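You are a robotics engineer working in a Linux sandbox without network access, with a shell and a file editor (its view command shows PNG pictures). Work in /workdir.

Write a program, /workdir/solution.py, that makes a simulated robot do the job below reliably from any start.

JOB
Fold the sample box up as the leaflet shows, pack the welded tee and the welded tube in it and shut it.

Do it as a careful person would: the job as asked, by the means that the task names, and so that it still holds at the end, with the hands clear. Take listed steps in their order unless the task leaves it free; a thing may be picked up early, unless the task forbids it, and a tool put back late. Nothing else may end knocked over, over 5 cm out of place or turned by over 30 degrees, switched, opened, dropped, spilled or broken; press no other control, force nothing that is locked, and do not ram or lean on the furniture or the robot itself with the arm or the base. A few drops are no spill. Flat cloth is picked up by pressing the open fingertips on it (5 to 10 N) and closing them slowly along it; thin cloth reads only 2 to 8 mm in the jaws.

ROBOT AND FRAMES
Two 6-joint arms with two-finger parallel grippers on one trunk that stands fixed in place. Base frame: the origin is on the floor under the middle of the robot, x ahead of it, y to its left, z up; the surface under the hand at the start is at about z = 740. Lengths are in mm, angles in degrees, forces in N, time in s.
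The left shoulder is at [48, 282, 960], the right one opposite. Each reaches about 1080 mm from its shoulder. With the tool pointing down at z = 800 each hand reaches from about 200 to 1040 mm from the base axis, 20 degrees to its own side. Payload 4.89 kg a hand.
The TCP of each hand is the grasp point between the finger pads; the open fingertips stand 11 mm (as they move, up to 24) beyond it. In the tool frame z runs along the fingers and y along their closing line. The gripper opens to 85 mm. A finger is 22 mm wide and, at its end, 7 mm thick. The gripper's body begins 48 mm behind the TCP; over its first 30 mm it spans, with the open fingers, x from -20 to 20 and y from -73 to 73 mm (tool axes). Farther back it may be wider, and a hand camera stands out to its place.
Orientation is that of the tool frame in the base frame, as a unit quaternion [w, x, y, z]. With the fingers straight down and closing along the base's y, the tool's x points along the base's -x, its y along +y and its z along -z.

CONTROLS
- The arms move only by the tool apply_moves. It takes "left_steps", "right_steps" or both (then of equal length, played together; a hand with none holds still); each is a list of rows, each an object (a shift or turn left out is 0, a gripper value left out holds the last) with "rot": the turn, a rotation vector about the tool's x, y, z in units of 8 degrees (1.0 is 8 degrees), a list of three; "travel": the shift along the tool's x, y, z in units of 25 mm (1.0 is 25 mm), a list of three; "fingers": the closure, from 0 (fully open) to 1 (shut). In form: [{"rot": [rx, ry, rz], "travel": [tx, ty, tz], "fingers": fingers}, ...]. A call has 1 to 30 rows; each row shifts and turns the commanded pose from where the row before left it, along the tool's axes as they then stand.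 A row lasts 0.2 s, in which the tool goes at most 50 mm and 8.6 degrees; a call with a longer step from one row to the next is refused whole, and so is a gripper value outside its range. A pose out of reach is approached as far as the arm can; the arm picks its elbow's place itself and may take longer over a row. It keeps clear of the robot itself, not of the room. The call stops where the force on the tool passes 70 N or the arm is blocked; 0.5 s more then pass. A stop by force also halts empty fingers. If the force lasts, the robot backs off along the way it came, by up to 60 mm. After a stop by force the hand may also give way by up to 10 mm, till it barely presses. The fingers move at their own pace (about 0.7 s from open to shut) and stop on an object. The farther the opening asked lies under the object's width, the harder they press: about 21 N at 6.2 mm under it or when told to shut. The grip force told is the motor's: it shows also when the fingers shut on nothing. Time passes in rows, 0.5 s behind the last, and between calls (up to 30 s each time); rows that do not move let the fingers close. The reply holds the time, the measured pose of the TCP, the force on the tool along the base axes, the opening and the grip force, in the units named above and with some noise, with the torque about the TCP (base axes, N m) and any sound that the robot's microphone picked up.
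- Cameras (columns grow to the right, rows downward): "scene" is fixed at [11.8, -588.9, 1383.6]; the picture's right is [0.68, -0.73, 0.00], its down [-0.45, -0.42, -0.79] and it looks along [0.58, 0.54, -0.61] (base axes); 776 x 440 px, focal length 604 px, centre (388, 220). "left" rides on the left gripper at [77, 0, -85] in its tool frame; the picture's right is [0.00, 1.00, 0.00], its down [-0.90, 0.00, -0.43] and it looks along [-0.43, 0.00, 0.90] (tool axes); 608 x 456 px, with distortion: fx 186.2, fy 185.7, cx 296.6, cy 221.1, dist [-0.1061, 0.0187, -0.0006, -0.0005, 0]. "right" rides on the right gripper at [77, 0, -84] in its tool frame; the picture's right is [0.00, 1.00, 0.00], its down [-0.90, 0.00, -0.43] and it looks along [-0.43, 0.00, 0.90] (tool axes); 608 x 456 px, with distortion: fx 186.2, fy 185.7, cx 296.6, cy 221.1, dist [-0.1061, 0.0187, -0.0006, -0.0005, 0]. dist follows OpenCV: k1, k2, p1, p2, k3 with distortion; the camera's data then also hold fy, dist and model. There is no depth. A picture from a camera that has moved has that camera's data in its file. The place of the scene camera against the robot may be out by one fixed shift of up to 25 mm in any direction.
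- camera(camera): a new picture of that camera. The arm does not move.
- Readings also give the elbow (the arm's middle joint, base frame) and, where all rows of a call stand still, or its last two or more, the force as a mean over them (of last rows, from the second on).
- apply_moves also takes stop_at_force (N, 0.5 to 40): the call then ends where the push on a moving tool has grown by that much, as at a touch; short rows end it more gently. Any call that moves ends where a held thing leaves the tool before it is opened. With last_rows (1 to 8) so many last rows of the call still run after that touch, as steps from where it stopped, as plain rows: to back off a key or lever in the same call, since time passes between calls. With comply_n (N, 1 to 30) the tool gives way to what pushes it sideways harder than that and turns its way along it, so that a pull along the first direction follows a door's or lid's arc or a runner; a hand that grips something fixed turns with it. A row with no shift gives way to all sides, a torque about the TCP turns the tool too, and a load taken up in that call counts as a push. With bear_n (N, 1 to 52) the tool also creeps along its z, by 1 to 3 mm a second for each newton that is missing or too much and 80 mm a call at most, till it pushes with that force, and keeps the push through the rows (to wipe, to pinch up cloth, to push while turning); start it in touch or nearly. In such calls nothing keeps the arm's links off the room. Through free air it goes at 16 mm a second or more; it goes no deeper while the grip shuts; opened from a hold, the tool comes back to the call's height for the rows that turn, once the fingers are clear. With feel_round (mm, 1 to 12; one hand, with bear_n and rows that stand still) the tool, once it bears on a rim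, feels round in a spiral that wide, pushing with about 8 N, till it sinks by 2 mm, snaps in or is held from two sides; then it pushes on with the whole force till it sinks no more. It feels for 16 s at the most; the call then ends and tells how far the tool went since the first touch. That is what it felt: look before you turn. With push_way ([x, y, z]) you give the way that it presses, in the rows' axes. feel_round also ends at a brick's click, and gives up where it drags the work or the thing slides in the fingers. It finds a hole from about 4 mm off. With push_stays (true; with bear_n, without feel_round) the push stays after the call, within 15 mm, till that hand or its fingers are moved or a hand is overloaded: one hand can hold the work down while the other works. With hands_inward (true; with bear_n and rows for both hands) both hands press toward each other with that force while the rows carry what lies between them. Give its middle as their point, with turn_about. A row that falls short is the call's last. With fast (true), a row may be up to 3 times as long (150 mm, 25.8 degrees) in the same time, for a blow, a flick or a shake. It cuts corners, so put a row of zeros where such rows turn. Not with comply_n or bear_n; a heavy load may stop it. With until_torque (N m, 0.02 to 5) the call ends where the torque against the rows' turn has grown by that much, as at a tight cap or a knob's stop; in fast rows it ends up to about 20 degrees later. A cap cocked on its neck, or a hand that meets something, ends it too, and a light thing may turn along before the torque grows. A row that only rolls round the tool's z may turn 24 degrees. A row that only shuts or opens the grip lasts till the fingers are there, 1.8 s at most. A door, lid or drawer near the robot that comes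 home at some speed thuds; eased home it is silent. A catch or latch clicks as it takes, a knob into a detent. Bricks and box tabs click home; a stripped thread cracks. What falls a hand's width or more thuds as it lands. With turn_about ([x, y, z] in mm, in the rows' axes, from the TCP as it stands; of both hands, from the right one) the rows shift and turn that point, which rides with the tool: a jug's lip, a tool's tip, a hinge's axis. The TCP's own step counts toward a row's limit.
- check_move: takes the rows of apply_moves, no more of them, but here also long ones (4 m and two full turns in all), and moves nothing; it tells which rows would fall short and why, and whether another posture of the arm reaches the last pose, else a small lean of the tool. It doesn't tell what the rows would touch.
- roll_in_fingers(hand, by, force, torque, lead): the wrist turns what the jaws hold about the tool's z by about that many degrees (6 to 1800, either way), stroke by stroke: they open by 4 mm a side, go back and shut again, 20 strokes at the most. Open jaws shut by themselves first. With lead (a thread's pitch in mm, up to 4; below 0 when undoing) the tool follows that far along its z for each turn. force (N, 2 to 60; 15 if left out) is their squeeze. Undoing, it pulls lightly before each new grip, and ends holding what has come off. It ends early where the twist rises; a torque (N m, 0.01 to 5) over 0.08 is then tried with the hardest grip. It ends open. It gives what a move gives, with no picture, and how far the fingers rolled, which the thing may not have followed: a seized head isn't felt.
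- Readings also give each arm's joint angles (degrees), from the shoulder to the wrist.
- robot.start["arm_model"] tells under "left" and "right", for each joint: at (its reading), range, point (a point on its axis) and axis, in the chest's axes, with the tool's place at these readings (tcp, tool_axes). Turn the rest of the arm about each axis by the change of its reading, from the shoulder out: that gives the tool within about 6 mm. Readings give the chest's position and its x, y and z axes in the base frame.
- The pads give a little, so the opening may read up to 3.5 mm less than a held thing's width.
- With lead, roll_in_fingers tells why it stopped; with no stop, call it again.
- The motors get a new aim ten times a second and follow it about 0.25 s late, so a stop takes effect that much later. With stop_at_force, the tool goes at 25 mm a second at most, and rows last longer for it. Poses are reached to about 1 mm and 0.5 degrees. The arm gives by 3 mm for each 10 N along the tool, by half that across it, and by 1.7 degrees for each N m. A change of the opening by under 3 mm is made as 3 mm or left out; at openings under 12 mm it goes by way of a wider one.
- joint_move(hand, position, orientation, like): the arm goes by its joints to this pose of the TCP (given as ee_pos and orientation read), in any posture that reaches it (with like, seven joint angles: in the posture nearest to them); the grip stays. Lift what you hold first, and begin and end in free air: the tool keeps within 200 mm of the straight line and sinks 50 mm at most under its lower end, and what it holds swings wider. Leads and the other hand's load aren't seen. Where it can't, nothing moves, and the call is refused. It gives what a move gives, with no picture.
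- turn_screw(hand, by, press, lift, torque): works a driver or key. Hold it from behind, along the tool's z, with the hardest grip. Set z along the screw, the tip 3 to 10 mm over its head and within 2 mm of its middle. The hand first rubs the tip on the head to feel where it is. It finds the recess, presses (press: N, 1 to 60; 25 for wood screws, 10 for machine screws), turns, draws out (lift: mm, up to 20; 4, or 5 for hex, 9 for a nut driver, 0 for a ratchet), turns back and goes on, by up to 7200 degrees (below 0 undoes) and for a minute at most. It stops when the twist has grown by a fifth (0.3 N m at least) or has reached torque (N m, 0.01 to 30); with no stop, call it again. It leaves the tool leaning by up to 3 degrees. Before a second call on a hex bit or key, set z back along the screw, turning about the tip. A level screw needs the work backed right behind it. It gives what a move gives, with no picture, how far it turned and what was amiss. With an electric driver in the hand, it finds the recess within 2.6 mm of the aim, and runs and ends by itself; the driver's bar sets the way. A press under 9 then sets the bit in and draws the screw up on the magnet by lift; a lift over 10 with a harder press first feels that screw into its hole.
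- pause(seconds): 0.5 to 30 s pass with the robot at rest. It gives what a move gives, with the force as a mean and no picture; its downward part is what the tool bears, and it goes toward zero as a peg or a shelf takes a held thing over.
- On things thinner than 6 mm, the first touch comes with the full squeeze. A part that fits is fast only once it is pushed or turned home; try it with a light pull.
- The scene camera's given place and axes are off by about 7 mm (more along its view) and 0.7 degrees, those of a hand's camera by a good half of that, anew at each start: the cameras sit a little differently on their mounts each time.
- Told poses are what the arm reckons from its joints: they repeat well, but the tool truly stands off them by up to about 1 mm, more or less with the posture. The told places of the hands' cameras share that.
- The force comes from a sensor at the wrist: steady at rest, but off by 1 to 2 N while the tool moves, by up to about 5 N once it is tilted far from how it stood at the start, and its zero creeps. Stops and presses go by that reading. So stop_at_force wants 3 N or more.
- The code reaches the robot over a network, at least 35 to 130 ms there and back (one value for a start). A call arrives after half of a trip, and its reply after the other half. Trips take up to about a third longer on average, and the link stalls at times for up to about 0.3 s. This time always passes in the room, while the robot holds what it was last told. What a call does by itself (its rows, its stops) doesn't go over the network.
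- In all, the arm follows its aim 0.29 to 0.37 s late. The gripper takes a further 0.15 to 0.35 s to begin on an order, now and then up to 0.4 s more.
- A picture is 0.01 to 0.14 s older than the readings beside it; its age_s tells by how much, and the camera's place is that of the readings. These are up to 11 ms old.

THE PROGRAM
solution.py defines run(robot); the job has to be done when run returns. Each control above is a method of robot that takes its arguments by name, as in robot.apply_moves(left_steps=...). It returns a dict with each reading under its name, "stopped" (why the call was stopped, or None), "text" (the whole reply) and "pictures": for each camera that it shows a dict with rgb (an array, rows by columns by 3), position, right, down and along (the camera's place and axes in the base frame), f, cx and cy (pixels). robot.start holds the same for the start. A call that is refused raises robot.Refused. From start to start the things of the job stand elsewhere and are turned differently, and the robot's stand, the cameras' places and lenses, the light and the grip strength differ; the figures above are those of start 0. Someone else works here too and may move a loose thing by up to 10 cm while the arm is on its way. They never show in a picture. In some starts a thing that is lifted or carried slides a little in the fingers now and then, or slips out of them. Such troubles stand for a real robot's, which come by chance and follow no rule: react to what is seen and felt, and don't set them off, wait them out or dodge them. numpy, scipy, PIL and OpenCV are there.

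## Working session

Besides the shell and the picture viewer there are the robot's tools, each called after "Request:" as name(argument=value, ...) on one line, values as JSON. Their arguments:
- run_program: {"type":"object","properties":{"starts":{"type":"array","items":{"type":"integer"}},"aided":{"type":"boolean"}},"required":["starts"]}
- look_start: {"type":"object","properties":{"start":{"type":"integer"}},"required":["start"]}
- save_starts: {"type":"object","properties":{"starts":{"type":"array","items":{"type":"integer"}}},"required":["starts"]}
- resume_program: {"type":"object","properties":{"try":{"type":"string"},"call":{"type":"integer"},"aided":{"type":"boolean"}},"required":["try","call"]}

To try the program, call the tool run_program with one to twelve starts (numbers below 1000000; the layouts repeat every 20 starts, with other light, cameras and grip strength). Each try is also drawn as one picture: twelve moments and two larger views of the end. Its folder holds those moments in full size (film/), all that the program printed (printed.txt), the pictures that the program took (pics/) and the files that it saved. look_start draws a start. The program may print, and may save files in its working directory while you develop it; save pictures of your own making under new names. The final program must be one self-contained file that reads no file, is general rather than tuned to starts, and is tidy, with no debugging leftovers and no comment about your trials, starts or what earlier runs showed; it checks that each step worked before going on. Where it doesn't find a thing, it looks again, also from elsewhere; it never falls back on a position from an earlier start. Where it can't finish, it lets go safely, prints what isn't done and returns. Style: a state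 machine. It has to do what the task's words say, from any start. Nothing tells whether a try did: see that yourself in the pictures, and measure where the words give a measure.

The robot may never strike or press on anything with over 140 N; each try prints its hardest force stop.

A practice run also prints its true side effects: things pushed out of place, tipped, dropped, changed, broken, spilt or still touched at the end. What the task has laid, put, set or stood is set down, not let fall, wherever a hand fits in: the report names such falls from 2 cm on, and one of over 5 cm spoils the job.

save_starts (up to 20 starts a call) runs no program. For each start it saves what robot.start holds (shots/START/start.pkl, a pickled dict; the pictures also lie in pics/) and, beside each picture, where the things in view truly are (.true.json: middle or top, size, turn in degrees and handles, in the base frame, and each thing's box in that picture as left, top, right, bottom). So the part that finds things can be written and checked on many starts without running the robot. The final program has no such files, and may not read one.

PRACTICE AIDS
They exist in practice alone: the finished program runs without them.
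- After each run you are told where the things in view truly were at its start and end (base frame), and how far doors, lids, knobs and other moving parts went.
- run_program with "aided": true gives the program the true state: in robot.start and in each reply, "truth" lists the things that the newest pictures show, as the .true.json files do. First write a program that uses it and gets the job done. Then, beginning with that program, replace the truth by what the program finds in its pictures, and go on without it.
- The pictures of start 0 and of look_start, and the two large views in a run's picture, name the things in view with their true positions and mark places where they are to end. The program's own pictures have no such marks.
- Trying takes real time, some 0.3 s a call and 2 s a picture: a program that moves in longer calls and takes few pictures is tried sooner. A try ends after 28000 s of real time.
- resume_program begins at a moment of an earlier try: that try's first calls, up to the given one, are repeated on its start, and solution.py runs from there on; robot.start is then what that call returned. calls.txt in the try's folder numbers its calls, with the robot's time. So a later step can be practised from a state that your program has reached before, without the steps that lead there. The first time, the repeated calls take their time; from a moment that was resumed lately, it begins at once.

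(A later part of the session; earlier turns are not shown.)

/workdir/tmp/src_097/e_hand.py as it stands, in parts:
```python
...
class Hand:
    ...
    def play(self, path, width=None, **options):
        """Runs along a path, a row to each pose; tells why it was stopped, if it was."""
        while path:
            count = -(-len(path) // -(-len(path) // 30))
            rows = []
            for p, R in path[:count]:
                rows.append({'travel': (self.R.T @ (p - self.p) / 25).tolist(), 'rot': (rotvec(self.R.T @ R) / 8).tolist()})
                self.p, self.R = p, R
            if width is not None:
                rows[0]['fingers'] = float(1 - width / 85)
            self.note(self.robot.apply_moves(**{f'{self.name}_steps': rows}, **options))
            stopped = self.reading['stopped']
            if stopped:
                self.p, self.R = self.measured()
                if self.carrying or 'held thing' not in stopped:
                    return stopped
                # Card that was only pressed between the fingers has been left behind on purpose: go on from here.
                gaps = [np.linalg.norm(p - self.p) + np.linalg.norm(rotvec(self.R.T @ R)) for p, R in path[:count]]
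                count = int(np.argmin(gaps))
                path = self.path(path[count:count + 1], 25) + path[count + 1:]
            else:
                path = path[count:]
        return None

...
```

View /workdir/tmp/m.png

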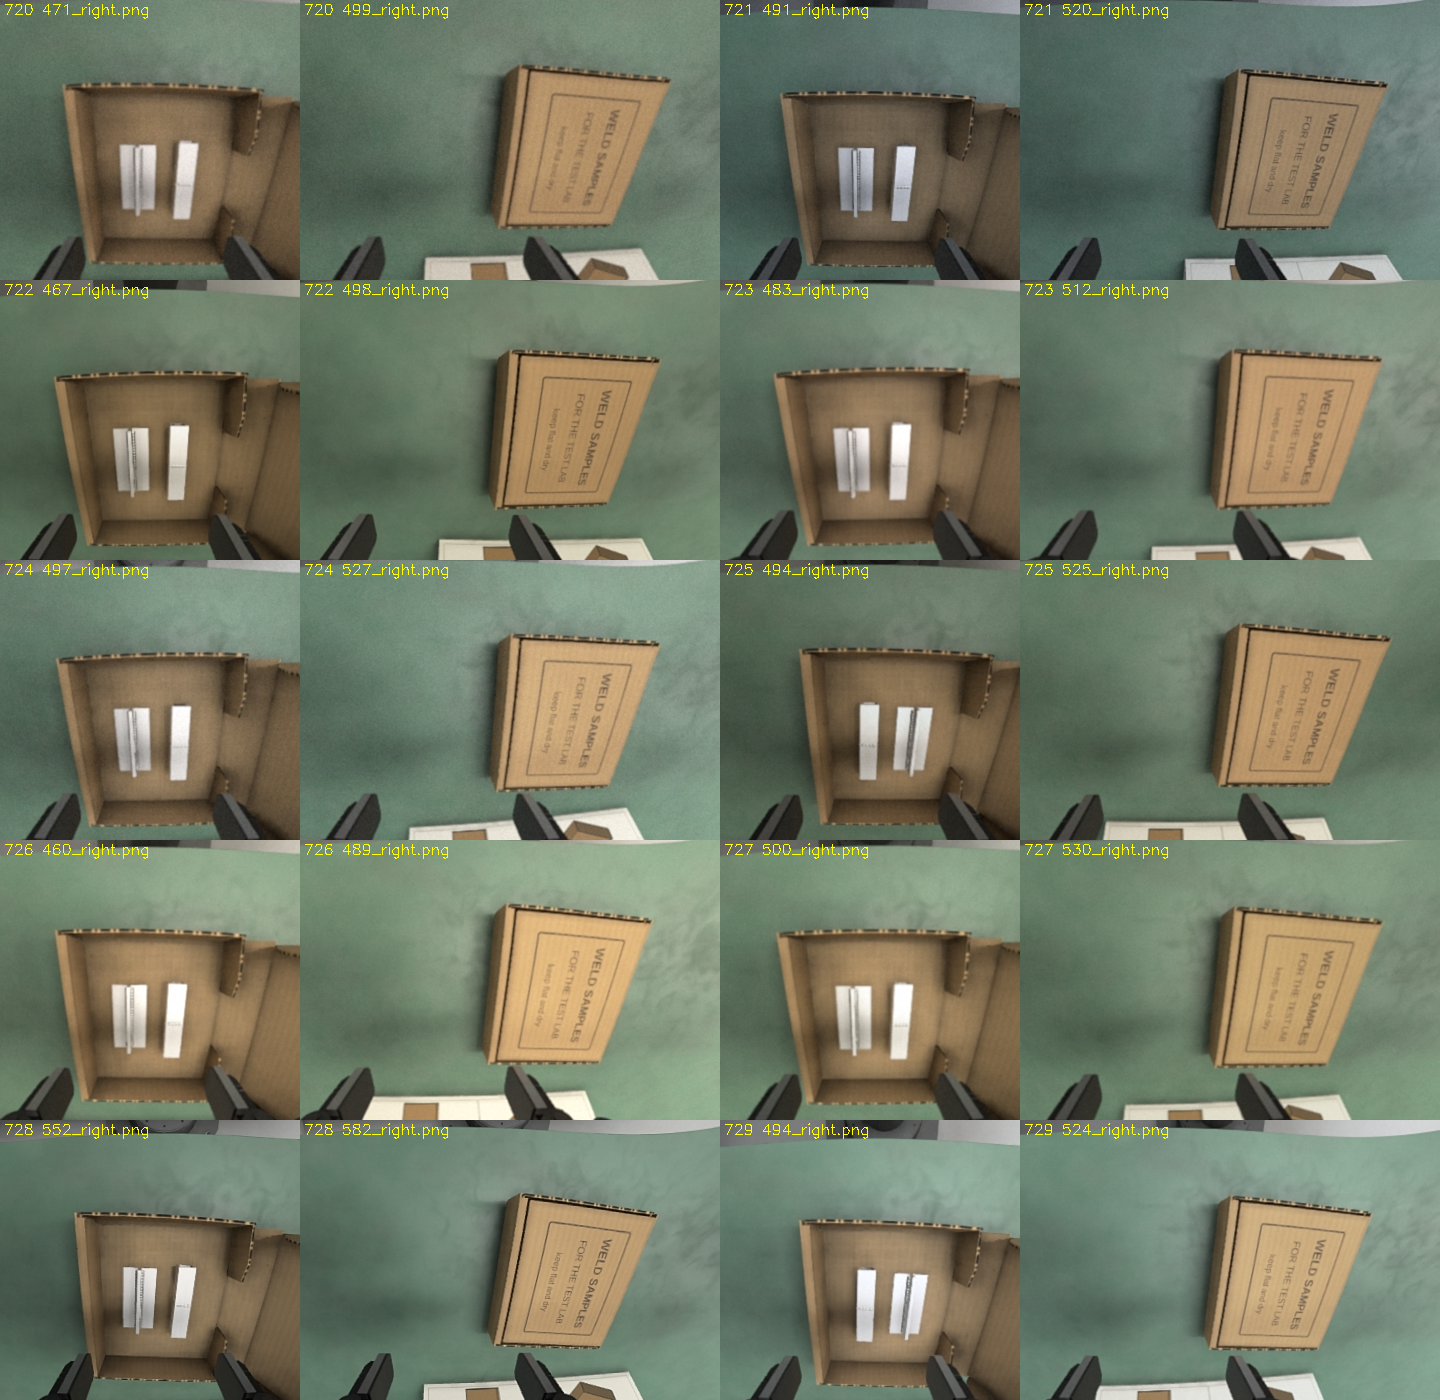

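```bash
cd /workdir && sed -n 60,260p runs/098_start724/calls.txt | tr '\n' ';' | sed 's/apply_moves/m/g; s/ s / /g'; echo; ls dev; ls runs/098_start724; cat dev/b.sh
```

```text
60 116.3 m;61 117.7 m;62 118.8 m;63 120.1 m;64 122.4 m;65 122.6 camera;66 126.4 m;67 128.5 m;68 130.2 m;69 131.7 m;70 133.8 m;71 135.4 m;72 137.0 m;73 141.3 m;74 142.8 m;75 144.3 m;76 145.8 m;77 147.2 m;78 148.7 m;79 150.8 m;80 151.0 camera;81 154.8 m;82 155.7 m;83 158.1 m;84 159.7 m;85 161.2 m;86 163.5 m;87 164.8 m;88 166.2 m;89 167.5 m;90 169.8 m;91 169.9 camera;92 172.2 camera;93 176.3 m;94 180.2 m;95 183.9 m;96 186.0 m;97 186.2 camera;98 190.3 m;99 192.5 m;100 194.0 m;101 195.6 m;102 197.2 m;103 198.3 pause;104 200.4 m;105 202.6 m;106 204.2 m;107 205.8 m;108 207.1 m;109 208.0 m;110 212.2 m;111 216.9 m;112 217.8 m;113 220.3 m;114 220.5 camera;115 223.7 m;116 225.8 m;117 229.4 m;118 230.9 m;119 232.1 m;120 233.3 m;121 234.6 m;122 235.9 m;123 238.2 m;124 238.4 camera;125 242.5 m;126 246.4 m;127 250.0 m;128 252.2 m;129 252.3 camera;130 256.6 m;131 257.5 m;132 259.9 m;133 261.4 m;134 262.9 m;135 268.1 m;136 271.7 pause;137 273.8 m;138 276.0 m;139 280.1 m;140 280.2 camera;141 284.5 m;142 290.3 m;143 292.6 m;144 308.2 pause;145 312.7 m;146 313.9 m;147 317.8 m;148 318.7 m;149 318.9 camera;150 321.7 m;151 323.2 m;152 324.6 m;153 328.7 m;154 328.8 camera;155 333.8 m;156 335.9 m;157 339.5 m;158 341.0 m;159 341.9 m;160 343.1 m;161 344.4 m;162 345.7 m;163 348.0 m;164 348.2 camera;165 353.5 m;166 357.5 m;167 361.2 m;168 363.3 m;169 363.4 camera;170 369.0 m;171 371.6 m;172 373.1 m;173 374.6 m;174 379.8 m;175 383.4 pause;176 385.5 m;177 386.9 m;178 390.8 m;179 390.9 camera;180 395.2 m;181 400.9 m;182 403.2 m;183 418.9 pause;184 423.4 m;185 424.5 m;186 428.4 m;187 428.6 camera;188 431.0 m;189 432.5 m;190 433.9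 m;191 438.0 m;192 438.1 camera;193 444.6 m;194 448.2 m;195 449.8 m;196 449.9 camera;197 454.1 m;198 455.8 m;199 460.1 m;200 465.6 m;201 469.9 m;202 471.2 m;203 472.2 m;204 476.1 m;205 476.3 camera;206 480.4 m;207 482.1 m;208 486.4 m;209 491.9 m;210 496.1 m;211 497.4 m;212 501.3 m;213 501.5 camera;214 503.3 m;215 504.6 m;216 506.0 m;217 510.1 m;218 510.2 camera;219 512.5 camera;220 517.0 m;221 520.8 m;222 522.9 m;223 523.0 camera;224 527.2 m;225 528.1 m;226 529.8 m;227 535.0 m;228 540.5 m;229 544.7 m;230 546.0 m;231 546.9 m;232 551.0 m;233 551.2 camera;234 555.3 m;235 557.0 m;236 561.4 m;237 566.9 m;238 571.0 m;239 572.4 m;240 576.5 m;241 576.6 camera;242 579.2 m;243 581.6 m;244 583.1 m;245 584.7 m;246 589.8 m;247 593.4 pause;248 595.4 m;249 596.7 m;250 598.4 m;251 598.5 camera;252 601.6 m;253 603.9 m;254 605.8 m;255 610.4 m;256 614.7 m;257 620.3 pause;258 622.3 m;259 624.4 m;260 625.5 m;
arm.py
b.sh
base.py
core.py
dbg.py
dry.py
e1.py
e10.py
e11.py
e12.py
e13.py
e14.py
e15.py
e16.py
e17.py
e18.py
e19.py
e2.py
e20.py
e21.py
e22.py
e23.py
e24.py
e3.py
e4.py
e5.py
e6.py
e7.py
e8.py
e9.py
ed.py
l.sh
mk.sh
mont.py
off.py
packed.py
parts_test.py
peek.py
r.sh
seq.py
show.py
spy.py
t612.py
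t613.py
t613b.py
tfp.py
ttop.py
v1.py
v2.py
v3.py
v4.py
v5.py
v6.py
v7.py
v8.py
v9.py
vis.py
x.py
calls.txt
film
film.png
pics
printed.txt
solution.py
#!/bin/bash
# b.sh            -> tidy solution; b.sh dbg ['python line'] -> with the spy
cd /workdir; cat src/*.py > solution.py
if [ -n "$1" ]; then echo -e "\n$2" >> solution.py; cat dev/spy.py >> solution.py; fi
python3 -m py_compile solution.py
```

View /workdir/runs/098_start724/film.png

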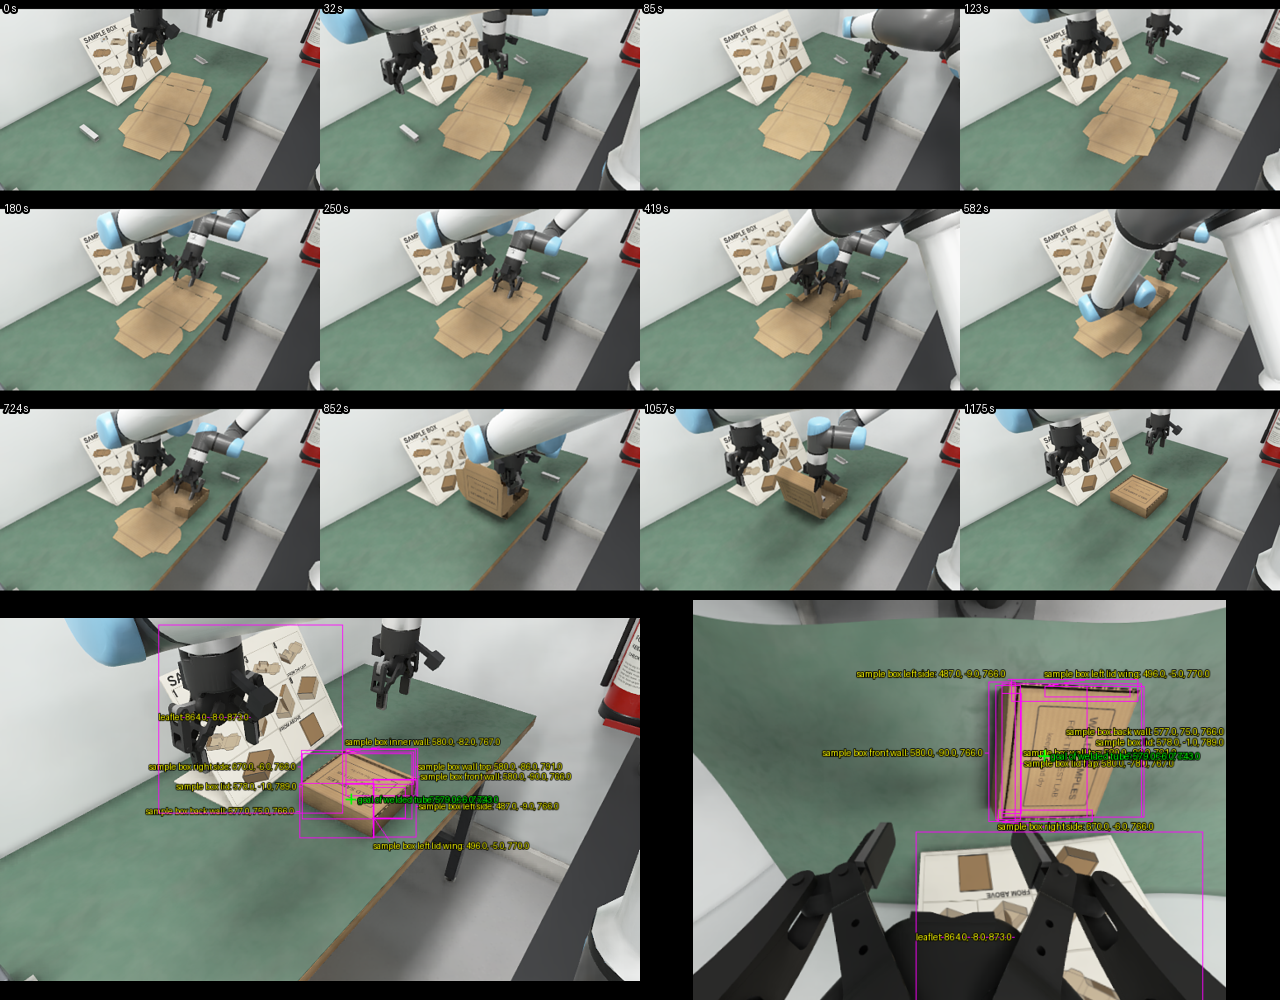

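```bash
cd /workdir && cat > solution.py <<'E'
def run(robot):
    s = robot.start
    print(s['text'][:1200])
    for k in ('left_ee_pos','right_ee_pos','left_wrist_force','right_wrist_force','right_wrist_torque','right_gripper_width','left_elbow','right_elbow'):
        print(k, s[k])
    robot.camera(camera='scene'); robot.camera(camera='left'); robot.camera(camera='right')
E
```

```text
(no output)
```

Request:
resume_program(try="098_start724", call=101)

```text
start 724: the program ran to its end; ended at 196 s after 3 calls; force stops 0; side effects: lab box is still touched; lab box left side is still touched; picture: runs/099_start724/film.png
truly, at the start (base frame, mm): sample box middle [600.0, -7.0, 741.0], turned 16.0 degrees; welded tee middle [682.0, -359.0, 750.0], turned 163.0 degrees; sample box inside top [600.0, -5.0, 743.0], turned 16.0 degrees; welded tube middle [712.0, 364.0, 750.0], turned -1.0 degrees; sample box lid middle [543.0, 192.0, 741.0], turned to 0.0 degrees (shut 90.0, open 0.0); sample box inner wall middle [645.0, -162.0, 741.0], turned to 0.0 degrees (shut 90.0, open 0.0); sample box left front ear middle [518.0, -142.0, 741.0], turned to -0.0 degrees (shut 90.0, open 0.0); sample box wall top middle [637.0, -136.0, 741.0], turned to -0.0 degrees (shut 90.0, open 0.0); sample box back wall middle [571.0, 95.0, 741.0], turned to -0.0 degrees (shut 90.0, open 0.0); sample box right lid wing middle [644.0, 225.0, 741.0], turned to 0.0 degrees (shut 90.0, open 0.0); sample box front wall middle [630.0, -109.0, 741.0], turned to -0.0 degrees (shut 90.0, open 0.0); sample box lid flap middle [516.0, 285.0, 741.0], turned to 0.0 degrees (shut 90.0, open 0.0); sample box right back ear middle [683.0, 127.0, 741.0], turned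 to 0.0 degrees (shut 90.0, open 0.0); sample box left lid wing middle [440.0, 166.0, 741.0], turned to 0.0 degrees (shut 90.0, open 0.0); sample box left back ear middle [460.0, 63.0, 741.0], turned to 0.0 degrees (shut 90.0, open 0.0); sample box left side middle [489.0, -39.0, 741.0], turned to 0.0 degrees (shut 90.0, open 0.0)
truly, at the end (base frame, mm): sample box middle [570.0, -6.0, 741.0], turned 2.0 degrees; sample box inside top [570.0, -5.0, 743.0], turned 2.0 degrees; sample box left side middle [454.0, -11.0, 742.0], turned to 0.2 degrees (shut 90.0, open 0.0); sample box front wall middle [574.0, -113.0, 742.0], turned to 0.5 degrees (shut 90.0, open 0.0); sample box left back ear middle [451.0, 95.0, 742.0], turned to 0.3 degrees (shut 90.0, open 0.0); sample box wall top middle [575.0, -140.0, 742.0], turned to -0.0 degrees (shut 90.0, open 0.0); sample box right side middle [686.0, -2.0, 742.0], turned to 0.2 degrees (shut 90.0, open 0.0); sample box left front ear middle [458.0, -118.0, 742.0], turned to 0.2 degrees (shut 90.0, open 0.0); sample box right front ear middle [690.0, -110.0, 742.0], turned to 0.3 degrees (shut 90.0, open 0.0); sample box inner wall middle [576.0, -168.0, 742.0], turned to -0.0 degrees (shut 90.0, open 0.0); sample box back wall middle [566.0, 100.0, 741.0], turned to 0.0 degrees (shut 90.0, open 0.0); sample box right back ear middle [682.0, 103.0, 742.0], turned to 0.3 degrees (shut 90.0, open 0.0); sample box left lid wing middle [457.0, 200.0, 742.0], turned to 0.3 degrees (shut 90.0, open 0.0); sample box lid middle [563.0, 201.0, 741.0], turned to -0.0 degrees (shut 90.0, open 0.0); sample box right lid wing middle [668.0, 208.0, 742.0], turned to 0.2 degrees (shut 90.0, open 0.0); leaflet middle [864.0, -8.0,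 873.0], turned -85.0 degrees
truly, parts that move: sample box lid turns from 90 (shut) to 0 (open) degrees: 0 at the start, 0 to 0 on the way, -0 at the end; sample box inner wall turns from 90 (shut) to 0 (open) degrees: 0 at the start, 0 to 0 on the way, -0 at the end; sample box left front ear turns from 90 (shut) to 0 (open) degrees: -0 at the start, -0 to 0.2 on the way, 0.2 at the end; sample box wall top turns from 90 (shut) to 0 (open) degrees: -0 at the start, -0 to -0 on the way, -0 at the end; sample box back wall turns from 90 (shut) to 0 (open) degrees: -0 at the start, -0 to -0 on the way, 0 at the end; sample box right lid wing turns from 90 (shut) to 0 (open) degrees: 0 at the start, 0 to 0.2 on the way, 0.2 at the end; sample box front wall turns from 90 (shut) to 0 (open) degrees: -0 at the start, -0 to 0.5 on the way, 0.5 at the end; sample box lid flap turns from 90 (shut) to 0 (open) degrees: 0 at the start, 0 to 0.2 on the way, 0.2 at the end
t: 195.6
left_ee_pos: [424.7, -1.4, 764.0]
left_orientation: [-0.005, 0.694, 0.72, -0.003]
left_wrist_force: [-15.4, 0.8, 5.0]
left_mean force: [-12.17, 0.28, 4.22]
left_still pressing with: 17
left_wrist_torque: [-0.07, 0.22, 0.0]
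left_gripper_width: 0.0
left_grasp_force: 24.1
left_joint angles: [35.0, 30.6, 0.0, 113.8, 143.7, 89.7, -53.0]
left_elbow: [233.1, 290.2, 1326.0]
right_ee_pos: [585.1, -39.8, 761.1]
right_orientation: [-0.179, 0.695, -0.669, -0.191]
right_wrist_force: [-1.4, -1.0, 38.5]
right_mean force: [-2.0, -1.02, 38.55]
right_still pressing with: 40
right_wrist_torque: [0.19, 0.95, 0.1]
right_gripper_width: 72.5
right_grasp_force: 13.6
right_joint angles: [12.7, 38.9, 0.0, 108.8, 153.5, 60.1, -77.9]
right_elbow: [318.9, -354.0, 1291.1]
left joints allow a turn about the tool's z of: [120.0, -220.0]
chest position: [-0.9, 0.1, 960.0]
chest axes: [[1.0, 0.0, 0.0012], [0.0, 1.0, -0.0001], [-0.0012, 0.0001, 1.0]]
left_ee_pos [424.7, -1.4, 764.0]
right_ee_pos [585.1, -39.8, 761.1]
left_wrist_force [-15.4, 0.8, 5.0]
right_wrist_force [-1.4, -1.0, 38.5]
right_wrist_torque [0.19, 0.95, 0.1]
right_gripper_width 72.5
left_elbow [233.1, 290.2, 1326.0]
right_elbow [318.9, -354.0, 1291.1]
```

Request:
resume_program(try="098_start724", call=102)

```text
start 724: the program ran to its end; ended at 198 s after 3 calls; force stops 1, the hardest at 70 N; side effects: lab box is still touched; picture: runs/100_start724/film.png
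truly, at the start (base frame, mm): sample box middle [600.0, -7.0, 741.0], turned 16.0 degrees; welded tee middle [682.0, -359.0, 750.0], turned 163.0 degrees; sample box inside top [600.0, -5.0, 743.0], turned 16.0 degrees; welded tube middle [712.0, 364.0, 750.0], turned -1.0 degrees; sample box lid middle [543.0, 192.0, 741.0], turned to 0.0 degrees (shut 90.0, open 0.0); sample box inner wall middle [645.0, -162.0, 741.0], turned to 0.0 degrees (shut 90.0, open 0.0); sample box left front ear middle [518.0, -142.0, 741.0], turned to -0.0 degrees (shut 90.0, open 0.0); sample box wall top middle [637.0, -136.0, 741.0], turned to -0.0 degrees (shut 90.0, open 0.0); sample box back wall middle [571.0, 95.0, 741.0], turned to -0.0 degrees (shut 90.0, open 0.0); sample box right lid wing middle [644.0, 225.0, 741.0], turned to 0.0 degrees (shut 90.0, open 0.0); sample box front wall middle [630.0, -109.0, 741.0], turned to -0.0 degrees (shut 90.0, open 0.0); sample box lid flap middle [516.0, 285.0, 741.0], turned to 0.0 degrees (shut 90.0, open 0.0); sample box right back ear middle [683.0, 127.0, 741.0], turned to 0.0 degrees (shut 90.0, open 0.0); sample box left lid wing middle [440.0, 166.0, 741.0], turned to 0.0 degrees (shut 90.0, open 0.0); sample box left back ear middle [460.0, 63.0, 741.0], turned to 0.0 degrees (shut 90.0, open 0.0); sample box left side middle [489.0, -39.0, 741.0], turned to 0.0 degrees (shut 90.0, open 0.0)
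truly, at the end (base frame, mm): sample box middle [574.0, -7.0, 741.0], turned 2.0 degrees; sample box inside top [574.0, -5.0, 743.0], turned 2.0 degrees; sample box left side middle [458.0, -10.0, 742.0], turned to 0.1 degrees (shut 90.0, open 0.0); sample box front wall middle [577.0, -113.0, 742.0], turned to 0.8 degrees (shut 90.0, open 0.0); sample box wall top middle [578.0, -141.0, 742.0], turned to -0.0 degrees (shut 90.0, open 0.0); sample box left back ear middle [455.0, 95.0, 742.0], turned to 0.3 degrees (shut 90.0, open 0.0); sample box right side middle [690.0, -3.0, 742.0], turned to 0.3 degrees (shut 90.0, open 0.0); sample box left front ear middle [461.0, -118.0, 742.0], turned to 0.4 degrees (shut 90.0, open 0.0); sample box right front ear middle [693.0, -110.0, 742.0], turned to 0.4 degrees (shut 90.0, open 0.0); sample box inner wall middle [579.0, -168.0, 743.0], turned to -0.0 degrees (shut 90.0, open 0.0); sample box back wall middle [571.0, 100.0, 742.0], turned to 0.1 degrees (shut 90.0, open 0.0); sample box right back ear middle [687.0, 103.0, 742.0], turned to 0.3 degrees (shut 90.0, open 0.0); sample box left lid wing middle [462.0, 200.0, 742.0], turned to 0.3 degrees (shut 90.0, open 0.0); sample box lid middle [568.0, 201.0, 742.0], turned to -0.2 degrees (shut 90.0, open 0.0); sample box right lid wing middle [673.0, 207.0, 742.0], turned to 0.2 degrees (shut 90.0, open 0.0); leaflet middle [864.0, -8.0, 873.0], turned -85.0 degrees
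truly, parts that move: sample box lid turns from 90 (shut) to 0 (open) degrees: 0 at the start, -0.2 to 0 on the way, -0.2 at the end; sample box inner wall turns from 90 (shut) to 0 (open) degrees: 0 at the start, 0 to 0 on the way, -0 at the end; sample box left front ear turns from 90 (shut) to 0 (open) degrees: -0 at the start, -0 to 0.4 on the way, 0.4 at the end; sample box wall top turns from 90 (shut) to 0 (open) degrees: -0 at the start, -0 to -0 on the way, -0 at the end; sample box back wall turns from 90 (shut) to 0 (open) degrees: -0 at the start, -0 to 0.1 on the way, 0.1 at the end; sample box right lid wing turns from 90 (shut) to 0 (open) degrees: 0 at the start, 0 to 0.2 on the way, 0.2 at the end; sample box front wall turns from 90 (shut) to 0 (open) degrees: -0 at the start, -0 to 0.8 on the way, 0.8 at the end; sample box lid flap turns from 90 (shut) to 0 (open) degrees: 0 at the start, 0 to 0 on the way, 0 at the end
t: 197.2
left_ee_pos: [427.1, -0.9, 764.0]
left_orientation: [-0.006, 0.694, 0.72, -0.004]
left_wrist_force: [0.1, 0.2, 1.6]
left_wrist_torque: [-0.02, -0.05, 0.0]
left_gripper_width: 0.0
left_grasp_force: 24.3
left_joint angles: [34.8, 30.7, 0.0, 113.7, 143.5, 89.6, -53.1]
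left_elbow: [234.1, 290.1, 1326.0]
right_ee_pos: [587.5, -41.0, 762.9]
right_orientation: [-0.179, 0.694, -0.671, -0.189]
right_wrist_force: [2.0, -4.6, 6.2]
right_wrist_torque: [0.17, 0.23, 0.06]
right_gripper_width: 67.7
right_grasp_force: 1.6
right_joint angles: [12.7, 38.6, 0.0, 108.8, 153.3, 60.4, -77.6]
right_elbow: [317.0, -354.9, 1292.1]
left joints allow a turn about the tool's z of: [120.0, -220.0]
chest position: [0.1, 0.1, 960.1]
chest axes: [[1.0, 0.0, 0.0001], [0.0, 1.0, 0.0], [-0.0001, 0.0, 1.0]]
stops so far: 1, the hardest at 70 N
stopped in row 5 (right hand): the force on the tool passed its limit at 70 N (the readings are from after the stop); the commanded pose is now the measured one
left_ee_pos [427.1, -0.9, 764.0]
right_ee_pos [587.5, -41.0, 762.9]
left_wrist_force [0.1, 0.2, 1.6]
right_wrist_force [2.0, -4.6, 6.2]
right_wrist_torque [0.17, 0.23, 0.06]
right_gripper_width 67.7
left_elbow [234.1, 290.1, 1326.0]
right_elbow [317.0, -354.9, 1292.1]
```

```bash
cd /workdir && dev/b.sh && md5sum solution.py tmp/final_097.py; ls -dt runs/* | head -3
```

```text
fe4c1fb7886bd4e9446bbada5a510036  solution.py
fe4c1fb7886bd4e9446bbada5a510036  tmp/final_097.py
runs/100_start724
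runs/099_start724
runs/098_start728
```

```bash
cd /workdir && grep -n -E "open\(|truth|pickle|imwrite|import os|DEBUG|TODO" solution.py; python3 -m py_compile solution.py && cmp solution.py runs/098_start729/solution.py && cmp solution.py runs/097_start710/solution.py && echo "same as tested"
```

```text
same as tested
```

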